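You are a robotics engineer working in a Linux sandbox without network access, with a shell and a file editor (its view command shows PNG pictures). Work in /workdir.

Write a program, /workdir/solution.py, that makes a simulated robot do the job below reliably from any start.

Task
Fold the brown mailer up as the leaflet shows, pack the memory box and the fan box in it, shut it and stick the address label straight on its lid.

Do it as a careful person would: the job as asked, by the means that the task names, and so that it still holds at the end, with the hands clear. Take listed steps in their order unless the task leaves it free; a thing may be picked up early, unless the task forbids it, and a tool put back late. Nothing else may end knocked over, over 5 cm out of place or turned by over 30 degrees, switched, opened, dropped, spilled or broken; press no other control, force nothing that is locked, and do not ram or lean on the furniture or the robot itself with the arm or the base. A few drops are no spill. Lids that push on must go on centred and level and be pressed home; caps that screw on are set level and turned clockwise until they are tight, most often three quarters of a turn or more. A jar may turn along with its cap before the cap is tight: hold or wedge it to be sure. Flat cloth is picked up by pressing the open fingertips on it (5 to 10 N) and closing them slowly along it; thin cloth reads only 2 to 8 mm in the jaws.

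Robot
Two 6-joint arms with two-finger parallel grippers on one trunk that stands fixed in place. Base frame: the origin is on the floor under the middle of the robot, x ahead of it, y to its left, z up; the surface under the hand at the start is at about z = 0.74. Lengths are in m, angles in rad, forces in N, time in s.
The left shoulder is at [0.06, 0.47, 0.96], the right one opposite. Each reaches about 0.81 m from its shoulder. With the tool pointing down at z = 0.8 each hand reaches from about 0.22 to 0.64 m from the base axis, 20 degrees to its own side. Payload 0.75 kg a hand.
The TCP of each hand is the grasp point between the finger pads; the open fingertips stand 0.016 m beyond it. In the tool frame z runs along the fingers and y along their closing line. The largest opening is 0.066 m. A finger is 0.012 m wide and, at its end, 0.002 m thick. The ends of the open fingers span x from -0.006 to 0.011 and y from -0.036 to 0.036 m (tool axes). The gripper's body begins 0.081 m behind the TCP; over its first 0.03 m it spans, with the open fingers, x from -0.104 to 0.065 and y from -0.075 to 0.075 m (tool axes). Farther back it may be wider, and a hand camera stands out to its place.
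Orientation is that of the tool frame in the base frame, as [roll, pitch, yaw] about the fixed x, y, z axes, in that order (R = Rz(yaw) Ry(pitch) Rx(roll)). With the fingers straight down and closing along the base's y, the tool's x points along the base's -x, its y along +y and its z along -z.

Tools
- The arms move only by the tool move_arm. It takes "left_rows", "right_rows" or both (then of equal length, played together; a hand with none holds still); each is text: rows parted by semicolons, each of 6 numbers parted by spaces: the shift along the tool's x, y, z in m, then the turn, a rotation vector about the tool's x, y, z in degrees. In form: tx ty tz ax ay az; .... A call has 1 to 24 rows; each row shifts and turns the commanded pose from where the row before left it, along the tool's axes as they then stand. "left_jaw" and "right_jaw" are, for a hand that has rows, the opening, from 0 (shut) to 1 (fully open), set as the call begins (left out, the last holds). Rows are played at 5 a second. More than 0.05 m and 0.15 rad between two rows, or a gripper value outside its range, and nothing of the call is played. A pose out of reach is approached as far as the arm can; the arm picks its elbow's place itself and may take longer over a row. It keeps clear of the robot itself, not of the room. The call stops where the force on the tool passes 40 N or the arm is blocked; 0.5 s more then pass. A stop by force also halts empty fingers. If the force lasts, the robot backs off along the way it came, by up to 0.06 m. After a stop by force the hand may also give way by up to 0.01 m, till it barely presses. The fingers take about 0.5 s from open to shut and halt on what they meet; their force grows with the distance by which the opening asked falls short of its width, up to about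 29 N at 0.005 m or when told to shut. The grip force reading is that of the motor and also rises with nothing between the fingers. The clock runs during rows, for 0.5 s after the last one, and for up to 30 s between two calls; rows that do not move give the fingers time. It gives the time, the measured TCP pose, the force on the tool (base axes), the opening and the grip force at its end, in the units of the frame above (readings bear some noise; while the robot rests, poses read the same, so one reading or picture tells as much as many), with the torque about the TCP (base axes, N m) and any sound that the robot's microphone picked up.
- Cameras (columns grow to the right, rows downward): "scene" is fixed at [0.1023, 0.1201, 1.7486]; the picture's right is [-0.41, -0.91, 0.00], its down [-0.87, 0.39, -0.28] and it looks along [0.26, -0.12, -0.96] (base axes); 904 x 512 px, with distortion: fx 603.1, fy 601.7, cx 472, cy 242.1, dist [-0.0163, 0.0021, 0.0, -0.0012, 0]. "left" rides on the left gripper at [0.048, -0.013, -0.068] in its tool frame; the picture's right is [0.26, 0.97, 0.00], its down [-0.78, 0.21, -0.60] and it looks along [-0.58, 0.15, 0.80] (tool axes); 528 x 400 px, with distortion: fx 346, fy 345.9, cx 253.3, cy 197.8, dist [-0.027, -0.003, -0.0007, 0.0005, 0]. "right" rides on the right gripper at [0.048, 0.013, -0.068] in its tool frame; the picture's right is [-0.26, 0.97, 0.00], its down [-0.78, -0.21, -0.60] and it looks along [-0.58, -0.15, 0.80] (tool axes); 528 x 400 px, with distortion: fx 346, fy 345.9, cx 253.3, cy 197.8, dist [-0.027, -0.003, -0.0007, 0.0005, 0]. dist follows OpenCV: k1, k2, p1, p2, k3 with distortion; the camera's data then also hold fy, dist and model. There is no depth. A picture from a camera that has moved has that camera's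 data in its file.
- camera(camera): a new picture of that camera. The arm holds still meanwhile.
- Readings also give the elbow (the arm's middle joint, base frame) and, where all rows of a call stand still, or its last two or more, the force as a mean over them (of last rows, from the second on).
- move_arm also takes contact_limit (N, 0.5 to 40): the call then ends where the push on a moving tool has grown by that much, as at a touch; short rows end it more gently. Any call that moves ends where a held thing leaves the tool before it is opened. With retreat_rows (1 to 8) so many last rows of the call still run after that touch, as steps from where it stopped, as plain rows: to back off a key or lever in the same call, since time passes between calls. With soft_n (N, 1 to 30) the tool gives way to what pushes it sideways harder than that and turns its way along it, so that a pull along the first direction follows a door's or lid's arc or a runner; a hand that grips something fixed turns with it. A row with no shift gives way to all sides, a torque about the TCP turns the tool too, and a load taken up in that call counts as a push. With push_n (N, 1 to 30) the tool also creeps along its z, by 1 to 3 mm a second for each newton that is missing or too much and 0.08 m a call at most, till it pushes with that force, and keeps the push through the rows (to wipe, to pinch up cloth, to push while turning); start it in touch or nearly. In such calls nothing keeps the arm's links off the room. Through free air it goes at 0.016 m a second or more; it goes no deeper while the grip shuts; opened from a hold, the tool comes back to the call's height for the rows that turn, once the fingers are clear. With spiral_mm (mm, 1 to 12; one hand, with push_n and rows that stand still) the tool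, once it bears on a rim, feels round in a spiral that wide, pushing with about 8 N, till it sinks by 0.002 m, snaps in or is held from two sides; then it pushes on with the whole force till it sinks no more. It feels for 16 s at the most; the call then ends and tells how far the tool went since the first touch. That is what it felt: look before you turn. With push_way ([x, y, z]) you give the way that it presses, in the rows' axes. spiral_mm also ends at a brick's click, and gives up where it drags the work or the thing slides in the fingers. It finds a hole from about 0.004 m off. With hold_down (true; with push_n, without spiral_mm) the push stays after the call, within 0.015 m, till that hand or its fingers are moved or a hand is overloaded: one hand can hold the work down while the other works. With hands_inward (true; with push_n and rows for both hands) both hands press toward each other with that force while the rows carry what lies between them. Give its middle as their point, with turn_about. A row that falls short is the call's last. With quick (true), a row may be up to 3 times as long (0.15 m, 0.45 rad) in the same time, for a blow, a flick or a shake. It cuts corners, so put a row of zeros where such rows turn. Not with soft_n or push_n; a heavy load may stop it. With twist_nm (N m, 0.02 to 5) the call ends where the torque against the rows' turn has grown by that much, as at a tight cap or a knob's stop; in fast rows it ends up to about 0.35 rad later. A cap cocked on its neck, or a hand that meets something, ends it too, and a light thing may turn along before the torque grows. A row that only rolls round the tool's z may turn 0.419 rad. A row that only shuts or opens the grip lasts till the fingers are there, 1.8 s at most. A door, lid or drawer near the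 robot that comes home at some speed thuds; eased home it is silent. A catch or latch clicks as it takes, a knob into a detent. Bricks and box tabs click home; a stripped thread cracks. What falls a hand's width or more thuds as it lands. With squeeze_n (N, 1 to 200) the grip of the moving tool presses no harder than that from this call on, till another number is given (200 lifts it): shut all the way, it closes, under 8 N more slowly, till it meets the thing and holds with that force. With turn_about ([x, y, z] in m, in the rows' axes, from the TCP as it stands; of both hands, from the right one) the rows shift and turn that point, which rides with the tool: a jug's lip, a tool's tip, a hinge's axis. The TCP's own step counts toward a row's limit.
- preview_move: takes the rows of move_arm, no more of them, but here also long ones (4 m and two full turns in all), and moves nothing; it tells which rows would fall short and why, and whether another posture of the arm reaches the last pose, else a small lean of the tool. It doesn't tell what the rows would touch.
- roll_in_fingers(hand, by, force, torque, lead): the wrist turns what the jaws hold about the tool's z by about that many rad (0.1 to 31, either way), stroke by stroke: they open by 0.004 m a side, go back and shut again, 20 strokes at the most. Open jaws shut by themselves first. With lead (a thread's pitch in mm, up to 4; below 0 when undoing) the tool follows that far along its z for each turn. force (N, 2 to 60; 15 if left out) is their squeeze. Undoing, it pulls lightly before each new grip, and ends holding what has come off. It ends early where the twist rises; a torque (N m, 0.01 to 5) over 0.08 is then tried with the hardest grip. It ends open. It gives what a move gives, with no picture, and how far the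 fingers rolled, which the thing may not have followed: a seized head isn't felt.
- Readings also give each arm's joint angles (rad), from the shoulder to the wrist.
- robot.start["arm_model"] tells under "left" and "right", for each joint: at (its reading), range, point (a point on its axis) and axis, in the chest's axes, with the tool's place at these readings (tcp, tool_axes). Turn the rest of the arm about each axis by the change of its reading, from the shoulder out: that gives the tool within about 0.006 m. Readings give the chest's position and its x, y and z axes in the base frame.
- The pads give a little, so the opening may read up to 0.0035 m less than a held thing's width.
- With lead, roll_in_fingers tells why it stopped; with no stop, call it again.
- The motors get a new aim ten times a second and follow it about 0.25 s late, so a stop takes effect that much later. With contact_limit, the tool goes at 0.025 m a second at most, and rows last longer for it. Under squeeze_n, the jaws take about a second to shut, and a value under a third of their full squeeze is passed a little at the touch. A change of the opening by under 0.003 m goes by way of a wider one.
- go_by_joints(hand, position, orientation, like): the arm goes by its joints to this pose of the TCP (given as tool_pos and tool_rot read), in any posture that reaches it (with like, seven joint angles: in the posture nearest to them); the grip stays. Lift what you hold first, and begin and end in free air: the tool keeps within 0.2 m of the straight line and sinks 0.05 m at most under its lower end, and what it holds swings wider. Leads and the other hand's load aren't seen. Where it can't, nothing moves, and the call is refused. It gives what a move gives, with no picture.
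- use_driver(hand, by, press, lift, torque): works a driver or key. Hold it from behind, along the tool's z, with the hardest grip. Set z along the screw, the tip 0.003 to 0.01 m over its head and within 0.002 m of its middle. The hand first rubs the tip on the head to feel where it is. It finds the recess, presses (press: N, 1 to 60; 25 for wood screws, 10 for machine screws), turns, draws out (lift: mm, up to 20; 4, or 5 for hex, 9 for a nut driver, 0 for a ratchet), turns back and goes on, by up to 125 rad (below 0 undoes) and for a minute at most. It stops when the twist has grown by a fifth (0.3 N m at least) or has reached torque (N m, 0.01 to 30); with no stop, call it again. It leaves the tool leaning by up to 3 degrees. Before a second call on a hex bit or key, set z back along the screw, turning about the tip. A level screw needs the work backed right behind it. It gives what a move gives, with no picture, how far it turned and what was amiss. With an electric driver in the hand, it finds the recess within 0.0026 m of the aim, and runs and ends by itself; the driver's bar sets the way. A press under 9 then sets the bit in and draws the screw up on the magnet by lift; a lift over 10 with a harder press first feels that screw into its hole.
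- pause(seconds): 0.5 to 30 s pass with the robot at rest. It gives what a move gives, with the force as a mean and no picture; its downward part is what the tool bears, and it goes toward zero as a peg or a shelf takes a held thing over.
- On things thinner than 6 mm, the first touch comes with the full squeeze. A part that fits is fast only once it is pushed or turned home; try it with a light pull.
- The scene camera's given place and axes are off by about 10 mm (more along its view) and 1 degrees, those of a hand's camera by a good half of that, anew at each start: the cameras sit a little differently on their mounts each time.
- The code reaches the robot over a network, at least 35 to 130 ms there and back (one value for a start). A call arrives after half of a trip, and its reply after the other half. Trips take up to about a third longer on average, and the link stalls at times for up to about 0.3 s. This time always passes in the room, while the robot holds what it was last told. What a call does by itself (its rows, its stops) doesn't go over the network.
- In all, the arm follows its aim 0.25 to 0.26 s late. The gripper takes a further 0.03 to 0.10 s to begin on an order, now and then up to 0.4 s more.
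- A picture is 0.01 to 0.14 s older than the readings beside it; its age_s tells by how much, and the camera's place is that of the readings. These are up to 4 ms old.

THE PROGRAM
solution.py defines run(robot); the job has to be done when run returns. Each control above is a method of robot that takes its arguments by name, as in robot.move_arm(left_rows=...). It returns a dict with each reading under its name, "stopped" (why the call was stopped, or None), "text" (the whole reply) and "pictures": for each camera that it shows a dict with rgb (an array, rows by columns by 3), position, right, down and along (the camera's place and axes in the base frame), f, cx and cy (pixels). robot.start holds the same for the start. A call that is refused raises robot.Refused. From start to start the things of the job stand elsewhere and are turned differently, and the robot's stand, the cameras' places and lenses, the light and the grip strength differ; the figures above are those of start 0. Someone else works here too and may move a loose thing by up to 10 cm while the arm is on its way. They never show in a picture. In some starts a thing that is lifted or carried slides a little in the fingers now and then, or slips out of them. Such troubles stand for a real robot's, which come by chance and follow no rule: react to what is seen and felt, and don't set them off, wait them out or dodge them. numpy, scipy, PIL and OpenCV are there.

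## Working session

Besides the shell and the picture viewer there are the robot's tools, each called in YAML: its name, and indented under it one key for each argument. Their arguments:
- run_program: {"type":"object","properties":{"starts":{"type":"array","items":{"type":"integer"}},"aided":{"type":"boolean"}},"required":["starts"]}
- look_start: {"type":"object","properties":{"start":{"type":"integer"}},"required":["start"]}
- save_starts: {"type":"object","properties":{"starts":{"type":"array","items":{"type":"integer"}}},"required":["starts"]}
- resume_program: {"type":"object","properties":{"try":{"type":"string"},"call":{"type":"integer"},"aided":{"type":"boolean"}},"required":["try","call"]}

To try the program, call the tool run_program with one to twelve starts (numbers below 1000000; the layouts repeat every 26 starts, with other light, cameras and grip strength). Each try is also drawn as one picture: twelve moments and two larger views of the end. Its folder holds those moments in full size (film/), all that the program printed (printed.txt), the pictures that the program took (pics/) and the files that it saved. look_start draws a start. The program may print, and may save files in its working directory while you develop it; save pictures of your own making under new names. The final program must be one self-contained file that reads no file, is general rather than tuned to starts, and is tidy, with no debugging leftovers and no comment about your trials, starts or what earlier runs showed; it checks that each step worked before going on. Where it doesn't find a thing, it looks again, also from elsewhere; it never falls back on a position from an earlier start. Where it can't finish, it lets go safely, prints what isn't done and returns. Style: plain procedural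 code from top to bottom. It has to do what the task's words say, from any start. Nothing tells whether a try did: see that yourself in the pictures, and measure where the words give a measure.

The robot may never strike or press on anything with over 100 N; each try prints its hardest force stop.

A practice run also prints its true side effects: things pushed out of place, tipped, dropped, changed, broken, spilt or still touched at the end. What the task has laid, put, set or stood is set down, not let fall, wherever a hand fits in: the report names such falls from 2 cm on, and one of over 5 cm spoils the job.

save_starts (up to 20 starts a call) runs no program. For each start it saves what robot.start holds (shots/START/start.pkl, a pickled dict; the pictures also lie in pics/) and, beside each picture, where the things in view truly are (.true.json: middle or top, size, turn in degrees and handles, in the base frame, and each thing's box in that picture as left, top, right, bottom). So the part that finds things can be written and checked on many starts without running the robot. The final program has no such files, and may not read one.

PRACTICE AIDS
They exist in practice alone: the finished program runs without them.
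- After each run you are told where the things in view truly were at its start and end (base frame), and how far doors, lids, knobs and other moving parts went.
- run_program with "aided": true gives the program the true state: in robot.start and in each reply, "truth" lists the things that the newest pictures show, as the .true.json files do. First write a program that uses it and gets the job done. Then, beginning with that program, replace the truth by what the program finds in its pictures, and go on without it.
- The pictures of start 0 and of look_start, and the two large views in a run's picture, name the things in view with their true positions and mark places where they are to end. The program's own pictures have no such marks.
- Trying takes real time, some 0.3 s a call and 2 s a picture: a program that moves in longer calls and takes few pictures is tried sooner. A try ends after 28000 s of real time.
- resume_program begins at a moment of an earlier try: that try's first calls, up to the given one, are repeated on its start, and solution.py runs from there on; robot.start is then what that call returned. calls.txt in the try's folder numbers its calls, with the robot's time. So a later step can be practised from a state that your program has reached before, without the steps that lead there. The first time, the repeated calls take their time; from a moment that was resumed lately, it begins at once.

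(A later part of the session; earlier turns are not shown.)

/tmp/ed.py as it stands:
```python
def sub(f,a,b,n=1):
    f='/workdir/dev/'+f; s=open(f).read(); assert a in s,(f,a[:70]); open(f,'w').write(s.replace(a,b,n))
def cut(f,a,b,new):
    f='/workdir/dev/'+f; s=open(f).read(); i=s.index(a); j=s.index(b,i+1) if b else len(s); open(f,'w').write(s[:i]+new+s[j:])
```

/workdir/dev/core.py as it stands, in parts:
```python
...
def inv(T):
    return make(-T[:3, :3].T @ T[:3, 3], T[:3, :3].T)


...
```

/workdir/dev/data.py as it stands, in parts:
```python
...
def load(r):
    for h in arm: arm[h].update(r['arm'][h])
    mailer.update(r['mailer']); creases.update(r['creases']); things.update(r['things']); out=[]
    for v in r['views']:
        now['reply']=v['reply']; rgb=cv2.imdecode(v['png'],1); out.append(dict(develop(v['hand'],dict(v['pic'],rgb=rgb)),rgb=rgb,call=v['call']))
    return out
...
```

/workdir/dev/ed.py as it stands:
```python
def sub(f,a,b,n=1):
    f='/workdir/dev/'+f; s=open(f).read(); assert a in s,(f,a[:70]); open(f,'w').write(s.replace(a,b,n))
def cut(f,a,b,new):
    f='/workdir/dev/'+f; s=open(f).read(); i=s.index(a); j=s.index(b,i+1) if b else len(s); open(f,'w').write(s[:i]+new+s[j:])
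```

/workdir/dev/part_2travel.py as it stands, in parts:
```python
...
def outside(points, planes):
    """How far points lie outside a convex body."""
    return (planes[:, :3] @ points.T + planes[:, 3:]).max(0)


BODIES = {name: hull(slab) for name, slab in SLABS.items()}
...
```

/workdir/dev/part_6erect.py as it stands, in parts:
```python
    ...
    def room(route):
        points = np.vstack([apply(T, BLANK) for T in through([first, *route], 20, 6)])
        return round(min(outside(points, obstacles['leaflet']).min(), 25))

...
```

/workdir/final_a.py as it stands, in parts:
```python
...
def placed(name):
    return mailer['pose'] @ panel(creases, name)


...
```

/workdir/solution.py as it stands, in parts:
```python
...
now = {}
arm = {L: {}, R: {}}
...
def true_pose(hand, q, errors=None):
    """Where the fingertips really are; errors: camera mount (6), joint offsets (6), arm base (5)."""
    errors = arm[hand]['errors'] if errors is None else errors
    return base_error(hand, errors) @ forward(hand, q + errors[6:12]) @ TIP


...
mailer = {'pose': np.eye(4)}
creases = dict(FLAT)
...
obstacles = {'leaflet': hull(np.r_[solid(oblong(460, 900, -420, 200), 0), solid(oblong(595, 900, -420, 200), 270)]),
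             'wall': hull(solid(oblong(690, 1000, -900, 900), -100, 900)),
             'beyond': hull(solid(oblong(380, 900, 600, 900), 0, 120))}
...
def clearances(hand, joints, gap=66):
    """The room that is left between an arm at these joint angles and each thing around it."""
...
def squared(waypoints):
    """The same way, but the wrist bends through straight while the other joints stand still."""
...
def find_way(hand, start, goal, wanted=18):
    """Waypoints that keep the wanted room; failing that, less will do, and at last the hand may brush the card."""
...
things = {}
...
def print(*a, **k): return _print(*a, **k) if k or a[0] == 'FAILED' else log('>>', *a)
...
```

```bash
cd /workdir && cat dev/part_2travel.py
```

```text
# ---------------------------------------------------------------- keeping clear

def skin(*spans):
    grid = np.stack(np.meshgrid(*[np.linspace(a, b, (b - a) // 17 + 2) for a, b in spans]), -1).reshape(-1, 3)
    return grid[np.any([np.isin(grid[:, i], span) for i, span in enumerate(spans)], axis=0)]


FINGER = np.array([(a * (5.2 + 0.34 * d), b * (2.3 + 0.26 * d), -d)
                   for d in np.linspace(0, 77, 8) for a in (-1, 0, 1) for b in (0, 1)])
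HOUSING = np.vstack([skin((-18, 12), (-75, 75), (-127, -98)), skin((25, 62), (-31, 31), (-117, -83)),
                     skin((-119, -30), (-25, 25), (-157, -112)), skin((-33, 27), (-40, 40), (-240, -127))])
TUBE = solid(oblong(-22, 22, -25, 25), *range(-300, 1, 20))
PLATFORM_EDGE, PLATFORM_TOP = 175, 93


def arm_points(hand, q, gap):
    T = true_pose(hand, q)
    finger = FINGER + (0, gap / 2, 0)
    wrist = apply(T, (0, 0, -HAND - TIP[2, 3]))
    fore = about_z(SIDE[hand] * q[0]) @ about_y(q[1] + q[2])
    gripper = np.vstack([finger, finger * (1, -1, 1), HOUSING, arm[hand]['load']])
    return np.vstack([apply(T, gripper), wrist + TUBE @ fore.T])


def hull(points):
    return np.unique(ConvexHull(points).equations.round(5), axis=0)


def outside(points, planes):
    """How far points lie outside a convex body."""
    return (planes[:, :3] @ points.T + planes[:, 3:]).max(0)


BODIES = {name: hull(slab) for name, slab in SLABS.items()}

# Until these are found, the hands keep out of all the room where they can be, and stay high beyond the table's end.
obstacles = {'leaflet': hull(np.r_[solid(oblong(460, 900, -420, 200), 0), solid(oblong(595, 900, -420, 200), 270)]),
             'wall': hull(solid(oblong(690, 1000, -900, 900), -100, 900)),
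             'beyond': hull(solid(oblong(380, 900, 600, 900), 0, 120))}


def off_own_arm(hand, q, points):
    """How far a hand stays from its arm's base and upper link."""
    points = points[:-len(TUBE)] - SHOULDER[hand]
    link = (about_z(SIDE[hand] * q[0]) @ about_y(q[1]))[:, 2]
    return min(np.linalg.norm(points - np.outer(np.clip(points @ link, 0, 300), link), axis=1).min() - 60,
               np.linalg.norm(np.maximum(points, (-np.inf, -np.inf, 0)), axis=1).min() - 95)


def clearances(hand, joints, gap=66):
    """The room that is left between an arm at these joint angles and each thing around it."""
    shapes = [arm_points(hand, q, gap) for q in joints]
    points = np.vstack(shapes)
    other = cKDTree(arm_points(OTHER[hand], arm[OTHER[hand]]['q'], 66))
    room = {'table': points[:, 2].min(),
            'platform': np.hypot(np.maximum(points[:, 0] - PLATFORM_EDGE, 0),
                                 np.maximum(points[:, 2] - PLATFORM_TOP, 0)).min() - 12,
            'own arm': min(off_own_arm(hand, q, shape) for q, shape in zip(joints, shapes)),
            'other arm': other.query(points[::3], distance_upper_bound=70)[0].min() - 35}
    points = points[points[:, 2] < max(300, room['table'] + 1)]
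    for name, planes in obstacles.items():
        room[name] = outside(points, planes).min()
    for name, planes in BODIES.items():
        room[name] = outside(points, planes @ inv(placed(name))).min() + 1.5
    return room


def ease(hand, poses, gap=66, touched=()):
    """The least of all margins, in degrees or mm, with which a hand goes through these poses."""
    joints = follow(hand, poses, posture(hand, *poses))
    if slack(joints) < 0:
        return slack(joints) - 100
    rooms = clearances(hand, joints, gap)
    return min(slack(joints), 3 * rooms.pop('table') + 25, *(rooms[name] for name in rooms if name not in touched))


def span(first, last):
    return np.abs((last - first) * [4, 4, 3, 2, 2, 1]).max()


def squared(waypoints):
    """The same way, but the wrist bends through straight while the other joints stand still."""
    way = [waypoints[0]]
    for a, b in zip(waypoints, waypoints[1:]):
        if a[4] * b[4] < 0:
            straight = a + (b - a) * a[4] / (a[4] - b[4])
            way += [straight + np.eye(6)[4] * 0.2 * np.sign(q[4]) for q in (a, b)]
        if span(a, b) > 1e-3 or len(way) == 1:
            way.append(b)
    return way


def clear_way(hand, waypoints, margin):
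    waypoints = squared(waypoints)
    joints = np.vstack([np.linspace(a, b, int(span(a, b) / 0.1) + 2) for a, b in zip(waypoints, waypoints[1:])])
    return allowed(joints) and all(room >= margin[name] for part in (joints[::4], joints)
                                   for name, room in clearances(hand, part).items())


def ways_out(hand, q):
    """Chains of joint angles that lead from a pose back along the fingers, then up and toward the shoulder."""
    chains = []
    for back in (0, 70):
        P = true_pose(hand, q) @ shift(0, 0, -back)
        for height, draw in [(0, 0)] + [(h, d) for h in (70, 130, 200, 280, 340) for d in (0, 0.2, 0.4)]:
            if draw or height == 0 or height > P[2, 3]:
                over = make(draw * (SHOULDER[hand] - P[:3, 3]) * (1, 1, 0) + max(0, height - P[2, 3]) * UP) @ P
                chain = np.clip(follow(hand, [P, over], q), LOW + 0.05, HIGH - 0.05)
                if chain[:, 2].min() > min(q[2] - 0.03, 1):
                    chains.append([q, *chain])
    return chains


def find_way(hand, start, goal, wanted=18):
    """Waypoints that keep the wanted room; failing that, less will do, and at last the hand may brush the card."""
    margin = {name: min(wanted if name in PANELS else abs(wanted), room - 3)
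              for name, room in clearances(hand, [start, goal]).items()}
    sweeping = {**margin, **{name: max(margin[name], min(wanted, 5)) for name in PANELS}}
    chains = ways_out(hand, start), ways_out(hand, goal)
    is_clear = lru_cache(maxsize=None)(lambda end, i: clear_way(hand, chains[end][i], margin))
    ways = sorted(((a + b[::-1], i, j) for i, a in enumerate(chains[0]) for j, b in enumerate(chains[1])),
                  key=lambda way: sum(map(span, way[0], way[0][1:])))
    open_ways = []
    for way, i, j in ways:
        if is_clear(0, i) and is_clear(1, j):
            open_ways.append(way)
            if len(open_ways) < 60 or len(open_ways) % 7 == 0:
                if clear_way(hand, way[2:4], sweeping if span(*way[2:4]) > 0.8 else margin):
                    return way
    for way in open_ways[::5]:
        for lean in (-0.3, -0.7):
            high = [np.r_[q[0], lean, 1.7, q[3:]] for q in way[2:4]]
            if clear_way(hand, [way[2], *high, way[3]], sweeping):
                return way[:3] + high + way[3:]
    if wanted > (0 if min(clearances(hand, [goal]).values()) > 25 else 6):
        return find_way(hand, start, goal, wanted - 12)
    raise Failed('the %s hand finds no free way' % hand)


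def travel(hand, T, jaw=None, ahead=()):
    """Brings a hand through free air to a pose, over or around what stands in the way."""
    if not arm[hand]['exact']:
        reset(hand, arm[hand]['q'])
    goal = posture(hand, T, *ahead)
    for _ in range(3):
        way = squared(find_way(hand, arm[hand]['q'], goal))
        for _, (first, *rest) in groupby(way, lambda q: q[4] > 0):
            if first is not way[0]:
                reset(hand, first)
            play({hand: np.array(rest or [first])}, None if jaw is None else {hand: jaw}, {hand: 0 * UP})
        if span(arm[hand]['q'], goal) < 0.1:
            return
    raise Failed('the %s wrist does not turn over' % hand)


PARKED = {L: tool((320, 500, 230), 180), R: tool((310, -360, 200), 200)}


def park(hand):
    if span(arm[hand]['q'], posture(hand, PARKED[hand])) > 0.2:
        travel(hand, PARKED[hand])


def back_off(hand):
    """Lets go, and draws the fingers back as far as the arm allows."""
    arm[hand]['load'] = np.zeros((0, 3))
    for _ in range(2):
        with suppress(Failed):
            move(hand, aim(hand), aim(hand), jaw=width(hand) + 18, press=0 * UP, squeeze_n=200)
            if apart(aim(hand), PARKED[hand]) > 30 and aim(hand)[2, 3] < 260:
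                ways = [above(behind(aim(hand), back), up) for back, up in ((70, 10), (40, 30), (10, 50))]
                move(hand, max(ways, key=lambda T: min(ease(hand, [T], 66, PANELS), 3)), step=12)
            return
```

```bash
cd /workdir && grep -E '^ *(62[3-9]|63[0-9]) ' runs/087_start239/calls.txt | cut -c1-260; ls runs/087_start239 runs/087_start239/film
```

```text
623 1260.8 s pause
624 1262.5 s move_arm
625 1263.7 s move_arm
626 1266.1 s move_arm
627 1271.1 s move_arm
628 1272.1 s pause
629 1272.2 s camera
630 1276.0 s move_arm
631 1277.1 s pause
632 1277.2 s camera
633 1282.0 s move_arm
634 1282.9 s move_arm
635 1284.0 s go_by_joints
636 1284.9 s move_arm
637 1286.0 s pause
638 1286.1 s camera
639 1286.9 s go_by_joints
runs/087_start239:
calls.txt
data.pkl
film
film.png
log.txt
pics
printed.txt
solution.py
state_find_mailer.pkl
state_find_things.pkl
state_finish.pkl
state_fold_back.pkl
state_fold_front.pkl
state_fold_left_ears.pkl
state_fold_left_side.pkl
state_fold_right_ears.pkl
state_fold_right_side.pkl
state_fold_right_wing.pkl
state_make_room.pkl
state_pack.pkl
state_push_to_labelling.pkl
state_shut.pkl
state_stick_label.pkl

runs/087_start239/film:
00_0s.png
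01_54s.png
02_90s.png
03_156s.png
04_253s.png
05_396s.png
06_552s.png
07_762s.png
08_942s.png
09_1163s.png
10_1361s.png
11_1638s.png
```

```bash
cd /workdir && cat dev/core.py && cat dev/dbg.py
```

```text
"""Folds the mailer, packs the two boxes, shuts it and sticks the label on.

Lengths are in mm. The world frame is the robot's base frame with z = 0 on the table.
The mailer's frame lies under the middle of its floor: x to the right, y to the lid, z up.
A pose is a 4 x 4 matrix; that of a hand has its origin between the two fingertips.
"""
import re
from contextlib import contextmanager, suppress
from functools import lru_cache
from itertools import groupby, islice, permutations, product

import cv2
import numpy as np
from scipy.ndimage import map_coordinates
from scipy.optimize import least_squares
from scipy.spatial import ConvexHull, cKDTree
from scipy.spatial.transform import Rotation

L, R = 'left', 'right'
OTHER = {L: R, R: L}
UP = np.array([0., 0., 1.])


class Failed(Exception):
    """A step of the job that could not be done."""


# ---------------------------------------------------------------- geometry

def unit(v):
    return np.asarray(v, float) / np.linalg.norm(v)


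def make(p=(0, 0, 0), rot=None):
    T = np.eye(4)
    T[:3, 3] = p
    if rot is not None:
        T[:3, :3] = rot
    return T


def shift(x, y, z):
    return make((x, y, z))


def spin(vector):
    return cv2.Rodrigues(np.asarray(vector, float))[0]


def spin_of(T):
    return Rotation.from_matrix(T[:3, :3]).as_rotvec()


def turn(axis, degrees, about=(0, 0, 0)):
    rot = spin(unit(axis) * np.radians(degrees))
    return make(about - rot @ np.asarray(about, float), rot)


def inv(T):
    return make(-T[:3, :3].T @ T[:3, 3], T[:3, :3].T)


def apply(T, points):
    return np.asarray(points, float) @ T[:3, :3].T + T[:3, 3]


def sin(degrees):
    return np.sin(np.radians(degrees))


def cos(degrees):
    return np.cos(np.radians(degrees))


def heading(v):
    return np.degrees(np.arctan2(v[1], v[0]))


def tool(p, roll, tilt=0, toward=0):
    """Fingertips at p with the camera's side facing roll, then tilted to point toward a heading."""
    T = turn((sin(toward), -cos(toward), 0), tilt) @ turn(UP, roll) @ turn((1, 0, 0), 180)
    return make(p, T[:3, :3])


def spot(x, y, yaw):
    return shift(x, y, 0) @ turn(UP, yaw)


def level(T):
    return spot(*T[:2, 3], heading(T[:, 0]))


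def above(T, height):
    return shift(0, 0, height) @ T


def behind(T, distance):
    return T @ shift(0, 0, -distance)


def oblong(left, right, near, far):
    return [(left, near), (right, near), (right, far), (left, far)]


def solid(outline, *heights):
    return np.array([(u, v, z) for z in heights for u, v in outline], float)


def apart(A, B):
    return np.linalg.norm((B - A)[:3, 3])


def askew(A, B):
    return np.degrees(np.linalg.norm(spin_of(inv(A) @ B)))


def through(stops, step, angle):
    """The poses that lead from the first stop through the others, in steps of at most so many mm and degrees."""
    poses = []
    for A, B in zip(stops, stops[1:]):
        n = int(max(1, np.ceil(apart(A, B) / step), np.ceil(askew(A, B) / angle)))
        way, rv = (B - A)[:3, 3] / n, spin_of(inv(A) @ B) / n
        poses += [make(A[:3, 3] + way * i, A[:3, :3] @ spin(rv * i)) for i in range(1, n + 1)]
    return poses


# ---------------------------------------------------------------- the arms

TABLE = 740.
SIDE = {L: -1, R: 1}
SHOULDER = {L: np.array([60., 470., 220.]), R: np.array([60., -470., 220.])}
UPPER_ARM, FOREARM, HAND, BEND = np.hypot(300, 59.55), 300., 199.8, np.arctan2(59.55, 300)
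TIP = shift(3.6, 0, 17)
LOW = np.array([-3.02, -1.78, 0.3, -3.02, -1.8, -3.02])
HIGH = np.array([3.02, 1.205, 3.07, 3.02, 2.17, 3.02])
STIFFNESS = np.array([54., 300., 250., 20., 50., 10.])

now = {}
arm = {L: {}, R: {}}


def about_y(a):
    c, s = np.cos(a), np.sin(a)
    return np.array([[c, 0, s], [0, 1, 0], [-s, 0, c]])


def about_z(a):
    c, s = np.cos(a), np.sin(a)
    return np.array([[c, -s, 0], [s, c, 0], [0, 0, 1]])


def forward(hand, q):
    """The TCP's pose as the robot reckons it from its joints."""
    s = SIDE[hand]
    waist = about_z(s * q[0])
    fore = waist @ about_y(q[1] + q[2])
    rot = fore @ about_z(s * q[3]) @ about_y(q[4]) @ about_z(s * q[5])
    elbow = SHOULDER[hand] + UPPER_ARM * (waist @ about_y(q[1] + BEND))[:, 2]
    return make(elbow + FOREARM * fore[:, 2] + HAND * rot[:, 2], rot)


def backward(hand, T, near):
    """The joints for a TCP pose that lie nearest to the given ones; too far a pose breaks the elbow's limit."""
    s = SIDE[hand]
    w = T[:3, 3] - HAND * T[:3, 2] - SHOULDER[hand]
    d = min(np.linalg.norm(w), UPPER_ARM + FOREARM - 1e-6)
    q0 = s * np.arctan2(w[1], w[0])
    q1 = (np.arctan2(np.hypot(w[0], w[1]), w[2]) - BEND
          - np.arccos((UPPER_ARM ** 2 + d * d - FOREARM ** 2) / (2 * UPPER_ARM * d)))
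    q2 = np.pi + BEND - np.arccos((UPPER_ARM ** 2 + FOREARM ** 2 - d * d) / (2 * UPPER_ARM * FOREARM))
    M = (about_z(s * q0) @ about_y(q1 + q2)).T @ T[:3, :3]
    pitch = np.arccos(np.clip(M[2, 2], -1, 1))
    changes = [np.array([q0, q1, q2, s * np.arctan2(f * M[1, 2], f * M[0, 2]), f * pitch,
                         s * np.arctan2(f * M[2, 1], -f * M[2, 0])]) - near for f in (1, -1)]
    return near + min(((c + np.pi) % (2 * np.pi) - np.pi for c in changes), key=lambda c: c @ c)


def base_error(hand, errors):
    return make(SHOULDER[hand] + errors[12:15], spin([errors[15], errors[16], 0])) @ make(-SHOULDER[hand])


def true_pose(hand, q, errors=None):
    """Where the fingertips really are; errors: camera mount (6), joint offsets (6), arm base (5)."""
    errors = arm[hand]['errors'] if errors is None else errors
    return base_error(hand, errors) @ forward(hand, q + errors[6:12]) @ TIP


def joints_for(hand, T, near=None):
    errors = arm[hand]['errors']
    near = arm[hand]['q'] if near is None else near
    return backward(hand, inv(base_error(hand, errors)) @ T @ inv(TIP), near + errors[6:12]) - errors[6:12]


def mount(hand, errors=None):
    """The camera's pose in the fingertips' frame."""
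    errors = arm[hand]['errors'] if errors is None else errors
    stated = arm[hand]['mount']
    return inv(TIP) @ make(stated[:3, 3] + errors[:3], spin(errors[3:6]) @ stated[:3, :3])


def follow(hand, path, near=None):
    joints = []
    for T in path:
        near = joints_for(hand, T, near)
        joints.append(near)
    return np.array(joints)


def allowed(q):
    return bool(np.all((q > LOW) & (q < HIGH)))


def read_pose(hand):
    reply = now['reply']
    return make(np.array(reply[hand + '_tool_pos']) * 1000 - TABLE * UP,
                Rotation.from_euler('xyz', reply[hand + '_tool_rot']).as_matrix())


def stated_pose(picture):
    axes = Rotation.from_matrix(np.column_stack([picture[key] for key in ('right', 'down', 'along')]))
    return make(np.array(picture['position']) * 1000 - TABLE * UP, axes.as_matrix())


def read_joints(hand):
    return backward(hand, read_pose(hand), np.delete(now['reply'][hand + '_joint angles'], 2))


def where(hand):
    return true_pose(hand, read_joints(hand))


def aim(hand):
    return true_pose(hand, arm[hand]['q'])


def width(hand):
    return now['reply'][hand + '_width'] * 1000


def lag(q, way):
    """How far the joints stay behind their command, from friction and from the arm's weight."""
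    s, c = np.sin([q[1] + q[2], q[3], q[4]]), np.cos([q[1] + q[2], q[3], q[4]])
    elbow = 3.09 * s[0] + 0.54 * (s[0] * c[2] + c[0] * c[1] * s[2])
    shoulder = 5.82 * np.sin(q[1] + BEND) + elbow
    stick = np.array([4.6, 2.6 + 1.65 * abs(shoulder), 3 * elbow, 3.5, 3, 6.7])
    sag = np.array([0, 2.4 * shoulder + 2, 4.3 * elbow, -8.6 * s.prod(), -2, 0])
    return (stick * way - sag) / 1000


def give(hand, q, push):
    """How far the joints yield when the fingertips push with this force."""
    tips = np.array([(forward(hand, q + dq) @ TIP)[:3, 3] for dq in np.r_[np.eye(6), np.zeros((1, 6))] * 1e-3])
    return (tips[:6] - tips[6]) @ push / STIFFNESS


def take_over(hand):
    q = read_joints(hand)
    arm[hand].update(command=q, q=np.clip(q, LOW + 0.02, HIGH - 0.02), way=np.zeros(6), press=0 * UP, exact=False)


def begin(robot):
    now.update(robot=robot, reply=robot.start, clicks=0)
    for hand in arm:
        arm[hand].update(errors=np.zeros(17), load=np.zeros((0, 3)),
                         mount=inv(read_pose(hand)) @ stated_pose(robot.start['pictures'][hand]))
        take_over(hand)


def commands_for(hand, joints, press):
    a = arm[hand]
    commands = [a['command']]
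    for q, push in zip(joints, np.linspace(a['press'], press, len(joints) + 1)[1:]):
        change = q - a['q'] + give(hand, q, push - a['press'])
        a.update(way=np.clip(a['way'] + 300 * change, -1, 1), q=q, press=push)
        commands.append(np.clip(q + lag(q, a['way']) + give(hand, q, push), LOW - 0.015, HIGH + 0.015))
    a['command'] = commands[-1]
    return commands


def rows_through(hand, commands):
    poses = [forward(hand, q) for q in commands]
    steps = [inv(A) @ B for A, B in zip(poses, poses[1:])]
    return [np.r_[step[:3, 3] / 1000, np.degrees(spin_of(step))] for step in steps]


def rows_needed(hand, first, last):
    count = int(np.abs(last - first).max() / 0.2) + 1
    while any(np.linalg.norm(row[:3]) > 0.042 or np.linalg.norm(row[3:]) > 8.2
              for row in rows_through(hand, np.linspace(first, last, count + 1))):
        count += 1
    return count


def send(commands, jaws, options):
    """Plays joint commands as rows. A stop makes both arms forget their command, and with it their push."""
    steps = {hand: [path[0]] for hand, path in commands.items()}
    for i in range(min(map(len, commands.values())) - 1):
        count = max(rows_needed(hand, *path[i:i + 2]) for hand, path in commands.items())
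        for hand, path in commands.items():
            steps[hand] += list(np.linspace(*path[i:i + 2], count + 1)[1:])
    total = min(map(len, steps.values()))
    for first in range(0, total - 1, 24):
        call = {hand + '_jaw': float(np.clip(gap / 66, 0, 1)) for hand, gap in jaws.items() if not first}
        for hand in steps:
            rows = rows_through(hand, steps[hand][first:first + 25])
            call[hand + '_rows'] = ';'.join(' '.join('%.6f' % v for v in row) for row in rows)
        reply = now['reply'] = now['robot'].move_arm(**call, **options)
        now['clicks'] += str(reply.get('heard')).count('click')
        trouble = reply['stopped'] or next((key for key in reply if 'out of reach' in key), None)
        if trouble and 'held thing' in trouble:
            row = re.search(r'row (\d+)', trouble)
            done = min(first + (int(row[1]) if row else 24), total - 1)
            rest = {hand: steps.get(hand, [arm[hand]['command']] * total)[done:] for hand in arm}
            for hand in arm:
                rest[hand].insert(0, read_joints(hand) + lag(read_joints(hand), 0) / 3)
                arm[hand]['exact'] = False
            return send(rest, {}, {})
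        if trouble:
            for hand in arm:
                take_over(hand)
            raise Failed(trouble)
    for hand in commands:
        a = arm[hand]
        if abs(read_joints(hand)[3] - a['q'][3]) > np.pi / 2:
            a.update({key: backward(hand, forward(hand, a[key]), read_joints(hand)) for key in ('q', 'command')})


def play(joints, jaws=None, presses=None, **options):
    """Takes the arms through equally long lists of joint angles."""
    for hand, path in joints.items():
        if not allowed(path):
            raise Failed('the %s arm does not reach' % hand)
    send({hand: commands_for(hand, path, (presses or {}).get(hand, arm[hand]['press']))
          for hand, path in joints.items()}, jaws or {}, options)


def move(hand, *poses, step=35, angle=6.3, jaw=None, press=None, **options):
    play({hand: follow(hand, through([aim(hand), *poses], step, angle))}, None if jaw is None else {hand: jaw},
         None if press is None else {hand: press}, **options)


def grip(hand, gap, **options):
    move(hand, aim(hand), aim(hand), jaw=gap, **options)
    return width(hand)


def bear(hand, newtons):
    move(hand, aim(hand), aim(hand), aim(hand), press=-newtons * UP)


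def home_in(hand, T, within=1, axes=(1, 1, 1)):
    """Aims past a pose by as much as the fingertips fall short of it."""
    for _ in range(3):
        short = (T - where(hand))[:3, 3] * axes
        if np.linalg.norm(short) > within:
            move(hand, make(np.clip(0.8 * short, -4, 4)) @ aim(hand))


def settle(hand, T, within=1, axes=(1, 1, 1)):
    move(hand, T, step=8)
    home_in(hand, T, within, axes)


def wait(seconds):
    now['reply'] = now['robot'].pause(seconds=seconds)


def slack(joints):
    """Degrees by which the joints stay off their stops, the wrist off straight and the elbow off stretched."""
    return np.degrees(min((joints - LOW).min(), (HIGH - joints).min(), np.abs(joints[:, 4]).min() + 0.02,
                          joints[:, 2].min() - 0.85))


def posture(hand, *poses):
    """The joints at the first pose with the wrist on the side that suits all the poses better."""
    q = joints_for(hand, poses[0])
    both = [joints_for(hand, poses[0], (near + np.pi) % (2 * np.pi) - np.pi)
            for near in (q, q * [1, 1, 1, 1, -1, 1] + [0, 0, 0, np.pi, 0, np.pi])]
    return max(both, key=lambda q: min((HIGH - np.abs(follow(hand, poses, q)))[:, 3:].min(), 0.3) - 0.05 * abs(q[3]))


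def reset(hand, q):
    """Takes the arm a short way by its joints, after which the commanded pose is known exactly."""
    command = q + lag(q, 0)
    T = forward(hand, command)
    try:
        now['reply'] = now['robot'].go_by_joints(
            hand=hand, position=list((T[:3, 3] + TABLE * UP) / 1000), like=list(np.insert(command, 2, 0)),
            orientation=list(Rotation.from_matrix(T[:3, :3]).as_euler('xyz')))
        arm[hand].update(q=q, command=command, way=np.zeros(6), press=0 * UP, exact=True)
    except now['robot'].Refused:
        take_over(hand)

import pickle, copy, base64, zlib, time, traceback
np.set_printoptions(precision=1, suppress=True, linewidth=250)
MOCK = False; DATA = []; OVERRIDE = False
def log(*a, **k):
    with open('log.txt', 'a') as f: print(*a, file=f, **k)
_print = print
def print(*a, **k): return _print(*a, **k) if k or a[0] == 'FAILED' else log('>>', *a)
def force(hand): return np.array(now['reply'][hand + '_ft_force'])
def fmt(v): return '(' + ','.join('%.0f' % a for a in v) + ')'
def xyw(T): return '(%.1f,%.1f,%.1f)' % (*T[:2, 3], heading(T[:, 0]))
def short(n): return ''.join(w[0] for w in n.split())
def tell(tag='', hands=(L,)):
    M = inv(mailer['pose'])
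    log(f"  #{now.get('calls',0)} {tag}", *[f"{h[0]}{fmt((M @ where(h))[:3,3])}e{fmt(M[:3,:3] @ (where(h) - aim(h))[:3,3])}F{fmt(M[:3,:3] @ force(h))}w{width(h):.1f}" for h in hands], *news())
def news():
    out = []; told = now.setdefault('told', {})
    if 'T' not in now: return out
    D = inv(mailer['pose']) @ true_thing('brown mailer'); t = now['T']['brown mailer']
    if np.hypot(*D[:2, 3]) > 2.5 or abs(heading(D[:, 0])) > 1.5 or t['tilt'] > 1: out.append('M' + fmt((*D[:2, 3], heading(D[:, 0]))) + 't%d' % t['tilt'])
    for n in PANELS:
        t = now['T'].get('brown mailer ' + TRUE.get(n, n))
        if t and abs(t['now'] - told.get(n, 0)) > 3: told[n] = t['now']; out.append('%s=%.0f' % (short(n), t['now']))
    t = now['T'].get('address label')
    if t and t['centre'][1] > 0: D = inv(true_thing('brown mailer')) @ true_thing('address label'); out.append('label' + xyw(D) + 'z%.0f t%.0f' % (t['centre'][2] * 1000 - 740, t['tilt']))
    return out
def tips(h):
    T = inv(mailer['pose']) @ where(h); return ' tips z %.1f %.1f' % tuple(apply(T, [(0, -width(h) / 2, 0), (0, width(h) / 2, 0)])[:, 2])
def snap(c): return now['robot'].camera(camera=c)
class Counted:
    def __init__(self, robot): self.robot = robot; self.start = robot.start; self.Refused = robot.Refused
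    def __getattr__(self, name):
        def call(**k):
            r = getattr(self.robot, name)(**k); now['calls'] = now.get('calls', 0) + 1; now['clock'] = r.get('clock', now.get('clock'))
            for t in r.get('truth') or []: now.setdefault('T', {})[t['name']] = dict(t, at=now['calls'])
            odd = {a: str(v)[:110] for a, v in r.items() if not a.startswith(('left_', 'right_', 'chest', 'stops so', 'stopped in')) and 'allow a turn' not in a and a not in ('text', 'clock', 'pictures', 'truth') and v}
            if odd and name != 'camera': log('  !!', now['calls'], odd)
            return r
        return call
_develop = develop
def develop(hand, picture):
    v = _develop(hand, picture); v['call'] = now.get('calls'); v['pic'] = {k: x for k, x in picture.items() if k != 'rgb'}
    v['reply'] = {k: x for k, x in now['reply'].items() if k.startswith(('left_', 'right_'))}; now['shots'] = now.get('shots', 0) + 1
    if not MOCK: v['png'] = cv2.imencode('.png', picture['rgb'])[1]
    return v
def keep(kind, views, **k):
    if MOCK: return
    with open('data.pkl', 'ab') as f:
        pickle.dump(dict(k, kind=kind, views=[{a: v[a] for a in ('hand', 'call', 'pic', 'reply', 'png')} if not v.get('kept') else {'call': v['call']} for v in views], arm=arm, T=now.get('T'), G=now.get('G'), calls=now['calls'],
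                         mailer={a: b for a, b in mailer.items() if a != 'frame'}, creases=creases, things=things), f)
    for v in views: v['kept'] = True
def true_thing(n):
    t = now['T'][n]; return now.get('G', np.eye(4)) @ spot(t['centre'][0] * 1000, t['centre'][1] * 1000, t['yaw'])
def gauge():
    if 'T' not in now: return
    A, B = [], []
    for n, (_, p, out, o) in PANELS.items():
        t = now['T'].get('brown mailer ' + TRUE.get(n, n))
        if t and 'ear' not in n and 'wing' not in n: A.append((*p, 0)); B.append(np.array(t['pivot'][:2]) * 1000)
    M = true_thing('brown mailer'); x = least_squares(lambda x: (apply(M @ spot(*x), A)[:, :2] - B).ravel(), np.zeros(3)).x
    now['G'] = mailer['pose'] @ inv(M @ spot(*x)); log('gauge', xyw(inv(M @ spot(*x)) @ mailer['pose']), x)
TRUE = {'front': 'front wall', 'back': 'back wall', 'tuck': 'tuck flap'}
for s in SIDE: TRUE.update({s + ' outer': s + ' outer wall', s + ' inner': s + ' inner wall', s + ' top': s + ' wall top', s + ' wing': s + ' lid wing'})
TNAME = {'feeder': 'address label', 'label': 'address label', 'leaflet': 'mailer leaflet'}
def seen_thing(name, score, pose, views, near=None):
    n = TNAME.get(name, name); keep('thing', views, name=name, score=score, pose=pose, near=near); t = now.get('T', {}).get(n)
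    log(f"  #{now['calls']} seen", name, '%.2f' % score, xyw(pose) if near is None else 'off' + xyw(inv(near) @ pose), *(['err', xyw(inv(true_thing(n) @ shift(0, -96 * (name == 'leaflet'), 0)) @ pose), 'z%.0f t%.0f' % (t['centre'][2] * 1000 - 740, t.get('tilt', 0))] if t else []))
_track = track
def track(views, loose, far=False):
    t0 = time.process_time(); a, P, A = _track(views, loose, far); t0 = time.process_time() - t0; TA = {}; D = None
    if 'T' in now:
        TA = {n: t['now'] for n in PANELS for t in [now['T'].get('brown mailer ' + TRUE.get(n, n))] if t and t['at'] >= views[0]['call']}; M = true_thing('brown mailer'); D = inv(M) @ P
    dull = [s + p for s in SIDE for p in (' top', ' inner') if creases[s + ' top'] > 75]
    keep('track', views, loose=loose, TA=TA, found=(a, P, A))
    bad = D is not None and (np.hypot(*D[:2, 3]) > 5 or abs(heading(D[:, 0])) > 3 or any(abs(TA[n] - A[n]) > 12 for n in TA if n not in dull) or a < .6)
    log(f"#{now['calls']} look %.2f %.1fs" % (a, t0), 'moved', xyw(inv(mailer['pose']) @ P), *(['err', xyw(D) + 't%d' % now['T']['brown mailer']['tilt']] if D is not None else []),
        *['%s=%.0f' % (short(n), A[n]) + ('/%.0f' % TA[n] if n in TA else '') for n in PANELS if n in loose or n not in dull and (abs(TA.get(n, A[n]) - A[n]) > 4 + 7 * ('ear' in n) or abs(A[n] - creases[n]) > 4)], 'BAD' * bool(bad))
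    return (1, M, {**creases, **{n: A[n] for n in loose}, **TA}) if bad and OVERRIDE else (a, P, A)
_play = play
def play(joints, *a, **k):
    for h, Q in joints.items():
        for q in Q:
            if not allowed(q): log('NOT ALLOWED', h, true_pose(h, q)[:3, 3], np.degrees(q)); break
    return _play(joints, *a, **k)
_travel = travel
def travel(hand, T, *a, **k):
    try: return _travel(hand, T, *a, **k)
    except Failed as e:
        q0, q1 = arm[hand]['q'], posture(hand, T); log('NOWAY', e, np.degrees(q0).round(), np.degrees(q1).round(), [{n: round(float(v)) for n, v in clearances(hand, [q]).items() if v < 25} for q in (q0, q1)]); raise
def mark(name):
    now.setdefault('marks', []).append(name); wait(0.5)
    pickle.dump((arm, {k: v for k, v in now.items() if k not in ('robot',)}, mailer, creases, things, obstacles), open(f'state_{name}.pkl', 'wb')); log('MARK', name, now['calls'], 'clock %.0f cpu %.0f pics' % (now['clock'], time.process_time()), now.get('shots'))
def run(robot):
    if robot.start['clock'] < 5: begin(Counted(robot))
    else:
        now.update(robot=Counted(robot), clicks=0)
        a, n, *rest = min((pickle.loads(zlib.decompress(base64.b64decode(s))) for s in STATE), key=lambda s: abs(s[1]['clock'] - robot.start['clock']))
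        for h in arm: arm[h].update(a[h])
        now.update(n)
        for d, e in zip((mailer, creases, things, obstacles), rest): d.update(e)
        if 'warmth' in mailer: mailer['brown'] = np.float32(mailer['warmth'] + .15 * (4.3 if mailer.pop('warmth') > .5 else 4.7)); creases.update({k: 0. for k in creases if abs(creases[k]) < 6})
    for step, _ in STEPS:
        if step.__name__ in now.get('marks', []): continue
        now['tries'] = {'fold_left_side': 6, 'fold_right_side': 6, 'fold_front': 7, 'fold_right_wing': 4}.get(step.__name__, 10)
        try: step()
        except Exception:
            log(''.join(traceback.format_exc().splitlines(True)[3:])[-1500:])
            if MOCK: raise
            print('FAILED', step.__name__)
            snap('scene'); return
        if step.__name__ == 'find_mailer': gauge(); log(*[arm[h]['errors'] / SPREAD for h in arm], mailer['brown'])
        mark(step.__name__)
        if step.__name__ == LAST: break
```

```bash
cd /workdir && cat > /tmp/c239.py <<'EOF'
import sys, pickle
sys.path.insert(0,'/workdir')
src=open('/workdir/runs/087_start239/solution.py').read()
G={'__name__':'s'}; exec(src,G); globals().update(G)
a,n,m,c,t,o=pickle.load(open('/workdir/runs/087_start239/state_pack.pkl','rb'))
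for h in arm: arm[h].update(a[h])
now.update(n); mailer.update(m); creases.update(c); things.update(t); obstacles.update(o)
f=open('/workdir/runs/087_start239/data.pkl','rb'); D=[]
while True:
    try: D.append(pickle.load(f))
    except EOFError: break
for d in D:
    if 620<d['calls']<650:
        print(d['calls'], d['kind'], [np.degrees(d['arm'][h]['q']).round() for h in (L,R)])
d=[d for d in D if d['calls']==632][0]
for h in arm: arm[h].update(d['arm'][h])
mailer.update(d['mailer']); creases.update(d['found'][2]); mailer['pose']=d['found'][1]
q=np.radians([15,18,78,-46,22,85]); g=np.radians([1,25,76,44,94,-96])
print(true_pose(L,q).round(2)); print({k:round(float(v)) for k,v in clearances(L,[q]).items()})
way=squared(find_way(L,arm[L]['q'],g))
for w in way: print(np.degrees(w).round(), true_pose(L,w)[:3,3].round(), min((round(float(v)),k) for k,v in clearances(L,[w]).items()))
for k,v in d['T'].items():
    if 'mailer' not in k or k=='brown mailer' or 'leaflet' in k: print(k, v['centre'], v.get('size'))
EOF
cd /tmp && python3 c239.py
```

```text
Traceback (most recent call last):
  File "/tmp/c239.py", line 19, in <module>
    print(true_pose(L,q).round(2)); print({k:round(float(v)) for k,v in clearances(L,[q]).items()})
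    ~~~~~^^^^^^^^^^^^^^^^^^^^^^^^^
  File "<string>", line 2318, in print
ValueError: The truth value of an array with more than one element is ambiguous. Use a.any() or a.all()
```

```bash
cd /tmp && sed -i 's/^a,n,m,c,t,o=/print=_print\na,n,m,c,t,o=/' c239.py && python3 c239.py
```

```text
632 track [array([25., 14., 77., 23., 89., 85.]), array([ 57.,  54.,  76., -58., -28.,  47.])]
642 track [array([  6.,  22.,  81.,  43., 101.,  37.]), array([ 57.,  54.,  76., -60., -27.,  48.])]
648 track [array([20., 16., 75., 30., 96., 63.]), array([ 57.,  54.,  76., -60., -27.,  48.])]
[[ -0.3  -0.3   0.9 694.5]
 [ -0.6   0.8   0.1 364.2]
 [ -0.7  -0.6  -0.4 373.9]
 [  0.    0.    0.    1. ]]Traceback (most recent call last):
  File "/tmp/c239.py", line 20, in <module>
    print(true_pose(L,q).round(2)); print({k:round(float(v)) for k,v in clearances(L,[q]).items()})
                                             ~~~~~^^^^^^^^^^
OverflowError: cannot convert float infinity to integer
```

```bash
cd /tmp && sed -i 's/round(float(v))/round(min(999,float(v)))/g' c239.py && python3 c239.py | tail -n +8; cd /workdir; grep -n "'wall'" dev/*.py | grep part_
```

```text
{'table': 341, 'platform': 357, 'own arm': 264, 'other arm': 999, 'leaflet': 298, 'wall': 97, 'beyond': 274, 'feeder': 594, 'floor': 339, 'front': 288, 'back': 287, 'lid': 189, 'tuck': 143, 'left front ear': 353, 'left back ear': 280, 'left outer': 273, 'left top': 269, 'left inner': 273, 'left wing': 155, 'right front ear': 353, 'right back ear': 280, 'right outer': 271, 'right top': 281, 'right inner': 272, 'right wing': 220}
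[25. 14. 77. 23. 89. 85.] [411. 211. 294.] (49, 'tuck')
[25. 14. 77. 23. 89. 85.] [411. 211. 294.] (49, 'tuck')
[  1.  24.  73.  44.  97. -93.] [486. 319. 280.] (53, 'tuck')
[  1.  25.  76.  44.  94. -96.] [486. 319. 257.] (34, 'tuck')
brown mailer [0.374, 0.233, 0.742] [0.186, 0.113, 0.003]
memory box [0.379, 0.232, 0.751] [0.14, 0.046, 0.017]
fan box [0.371, 0.234, 0.771] [0.095, 0.052, 0.022]
address label [0.323, -0.325, 0.815] [0.076, 0.114, 0.0]
mailer leaflet [0.572, -0.164, 0.873] [0.42, 0.193, 0.265]
label feeder [0.349, -0.323, 0.777] [0.12, 0.118, 0.075]
dev/part_2travel.py:40:             'wall': hull(solid(oblong(690, 1000, -900, 900), -100, 900)),
dev/part_4find.py:159:    obstacles['wall'] = hull(apply(things['table'], solid(oblong(255, 600, -900, 900), -100, 900)))
dev/part_6erect.py:254:        leaflet, wall = (outside(apply(place, BLANK), obstacles[name]).min() for name in ('leaflet', 'wall'))
```

```bash
cd /workdir && python3 -c "
import json; t=json.load(open('dev/tables.json')); print(t if len(str(t))<1500 else str(t)[:1500])"; grep -n -i "table" runs/087_start239/log.txt | head; ls runs/087_start239/pics | sed -n '160,175p'; sed -n 135,165p dev/part_4find.py
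```

```text
{'0': [485, 120], '1': [485, 70], '2': [585, 220], '3': [535, 120], '4': [485, 170], '5': [435, 70], '6': [535, 70], '7': [535, 170], '8': [485, 120], '9': [535, 170], '10': [485, 170], '11': [485, 220], '12': [485, 120], '13': [485, 170], '14': [485, 70], '15': [485, 120], '16': [535, 170], '17': [485, 120], '18': [485, 120], '19': [535, 170], '20': [485, 70], '21': [485, 220], '22': [485, 120], '23': [535, 170], '24': [535, 220], '25': [535, 70]}
2:table 0.44 (435.0,75.0,0.0)
628_left.png
640_left.json
640_left.png
643_left.json
643_left.png
646_left.json
646_left.png
656_left.json
656_left.png
659_left.json
659_left.png
688_left.json
688_left.png
691_left.json
691_left.png
697_left.json
    raise Failed('not found: ' + ', '.join(names))


def locate(hand, name):
    """Looks straight down on a thing; tells whether it still lies where it was thought to."""
    park(OTHER[hand])
    before = things[name]
    view = view_of(hand, apply(before, 1.3 * SHAPES[name]), (230, 280), 8)
    score, pose = search([view], name, before, 40, 30)
    seen_thing(name, score, pose, [view])
    if score > LOOKS[name][1]:
        note(name, pose)
        return apart(before, pose) < 25
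    survey(name)
    return False


def find_mailer():
    views = calibrate()
    score, things['table'] = match(views, 'table', spot(500, 160, 0), 140, np.arange(-6, 7), 5)
    log('table %.2f' % score, xyw(things['table']))
    if score < LOOKS['table'][1]:
        raise Failed('the edges of the table are not seen')
    obstacles['beyond'] = hull(apply(things['table'], solid(oblong(-62, 300, 545, 800), 0, 125)))
    obstacles['wall'] = hull(apply(things['table'], solid(oblong(255, 600, -900, 900), -100, 900)))
    inside = silhouette(views[0], inv(views[0]['over']), FLAT) * views[0]['seen'] > 0
    mailer['brown'] = np.median(views[0]['brown'][inside])
    mailer['frame'] = shrunk(views[3])


def find_things():
```

```bash
cd /workdir && grep -h NOWAY runs/07[89]*/log.txt runs/08*/log.txt runs/07[1-5]*/log.txt | cut -c1-60,170-300 | head -30
```

```text
NOWAY the right hand finds no free way [ 59.  55.  15.   0. 
NOWAY the left hand finds no free way [ -27.   31.  105.   3
NOWAY right hand out of reach, approached as far as the arm 
NOWAY right hand out of reach, approached as far as the arm 
189/194 250/245 244/266 265/265 NOWAY the left hand finds no
262/264 257/251 310/311 210/204 NOWAY the left hand finds no
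NOWAY the left hand finds no free way [-16.  28. 103.  46.  
NOWAY the left hand finds no free way [-11.  26.  68.  30. 1
NOWAY right hand out of reach, approached as far as the arm 
NOWAY stopped in row 15 (left hand): the force on the tool p15.  18.  78. -46.  22.  85.] [  1.  25.  76.  44.  94. -96.] [{}, {}]
NOWAY stopped in row 1 (left hand): the force on the tool pa5.  17.  79. -44.  23.  84.] [ 13.  13.  90.  21.  94. -50.] [{}, {}]
NOWAY the left hand finds no free way [12.  7. 85. 35. 92. 7
NOWAY the left hand finds no free way [ -2.   8.  81.  46. 1
NOWAY the left hand finds no free way [ 38.  15.  80.  -4. 1
NOWAY the left hand finds no free way [-12.  22.  86.  18.  
NOWAY the left hand finds no free way [-13.  41.  92.  36.  
NOWAY the left hand finds no free way [ 62.   3.  99. -39. 1
327/322 257/252 303/307 290/285 315/311 232/230 352/348 290/.] [{}, {}]
NOWAY the left hand finds no free way [ 15.  -4.  91.   8.  
NOWAY the left hand finds no free way [ 43.  10.  81. -26. 1
```

```bash
cd /workdir/dev && cat > _e.py <<'EOF'
from ed import *
sub('part_2travel.py', """    points = points[points[:, 2] < max(300, room['table'] + 1)]
    for name, planes in obstacles.items():
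        room[name] = outside(points, planes).min()
    for name, planes in BODIES.items():
        room[name] = outside(points, planes @ inv(placed(name))).min() + 1.5
""", """    low = points[points[:, 2] < max(300, room['table'] + 1)]
    for name, planes in obstacles.items():
        room[name] = outside(points if name == 'wall' else low, planes).min()
    for name, planes in BODIES.items():
        room[name] = outside(low, planes @ inv(placed(name))).min() + 1.5
""")
EOF
python3 _e.py && cd .. && dev/b - && time dev/m all F 2>&1 | cut -c1-200 | tail -40
```

```text
08:55:50
1  960/ 17 {SWEPT fold_front: {leaflet: 5}, drag: 96, sets: rm310,30,90 lm441,399,-71 rf310,30,90 lf441,399,-71 }
0  963/ 21 {sets: rf475,-45,90 rm310,30,90 lm441,399,-71 rf310,30,90 lf441,399,-71 , drag: 67}
2  951/ 16 {sets: lm550,75,-60 lm355,120,-90 lm441,399,-71 rf370,30,90 lf441,399,-71 }
3  954/ 21 {drag: 67, sets: rm310,30,90 lm441,399,-71 rf310,30,90 lf441,399,-71 }
4  946/ 20 {sets: rf295,-30,120 rm355,-105,-150 lf441,399,-71 rm310,30,-90 lm441,399,-71 , SWEPT fold_front: {leaflet: 8}, drag: 192}
5  935/ 21 {drag: 30, l:push_round<fold_ear: {beyond: 0}, sets: rm310,30,90 lm441,399,-71 rf310,30,90 lf441,399,-71 , r:take_box<bring_box: {feeder: 2}}
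6  935/ 21 {sets: rm400,-45,-30 lm441,399,-71 rf310,30,90 lf441,399,-71 , drag: 26}
7  928/ 19 {sets: lm355,15,0 lm441,399,-71 rf310,30,90 lf441,399,-71 }
8  924/ 19 {sets: lm310,15,150 lm441,399,-71 rf310,30,90 lf441,399,-71 }
9  935/ 18 {sets: lf340,0,30 lf441,399,-71 rm310,30,-90 lm441,399,-71 , drag: 42, r:take_box<bring_box: {feeder: 1}}
10  936/ 13 {sets: rm430,15,60 rf295,30,150 lm441,399,-71 lf441,399,-71 , drag: 31}
11  911/ 15 {sets: lm430,0,-90 lm441,399,-71 lf441,399,-71 , drag: 60}
12  965/ 17 {drag: 143, sets: rm310,30,90 lm441,399,-71 rf310,30,90 lf441,399,-71 }
13  903/ 17 {drag: 103, sets: lm441,399,-71 rf310,30,90 lf441,399,-71 }
14  941/ 15 {SWEPT fold_front: {leaflet: 5}, drag: 110, sets: rm310,30,90 lm441,399,-71 rf310,30,90 lf441,399,-71 }
15  928/ 16 {sets: rm310,15,150 lm441,399,-71 rf310,30,90 lf441,399,-71 , drag: 71}
16  932/ 16 {sets: rf340,0,30 lf441,399,-71 lm310,30,90 lm441,399,-71 }
17  900/ 14 {sets: lm441,399,-71 rf310,30,90 lf441,399,-71 }
18  935/ 15 {sets: rm310,15,150 lm441,399,-71 rf310,30,90 lf441,399,-71 , drag: 31}
19  900/ 14 {sets: lm441,399,-71 rf310,30,-90 lf441,399,-71 }
20  949/ 14 {drag: 90, sets: rm310,30,90 lm441,399,-71 rf310,30,90 lf441,399,-71 }
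21  893/ 12 {sets: lm430,0,-60 lm441,399,-71 lf441,399,-71 , drag: 79}
23  898/ 15 {drag: 43, sets: lf441,399,-71 rm310,30,-90 lm441,399,-71 }
22  933/ 19 {sets: rm310,15,150 lm441,399,-71 rf310,30,90 lf441,399,-71 , drag: 9}
24  941/ 16 {sets: rm355,0,30 lm441,399,-71 rf310,30,-90 lf441,399,-71 }
25  934/ 17 {drag: 30, sets: rm310,30,90 lm441,399,-71 rf310,30,90 lf441,399,-71 }
real	3m43.295s
user	7m18.525s
sys	0m2.779s
```

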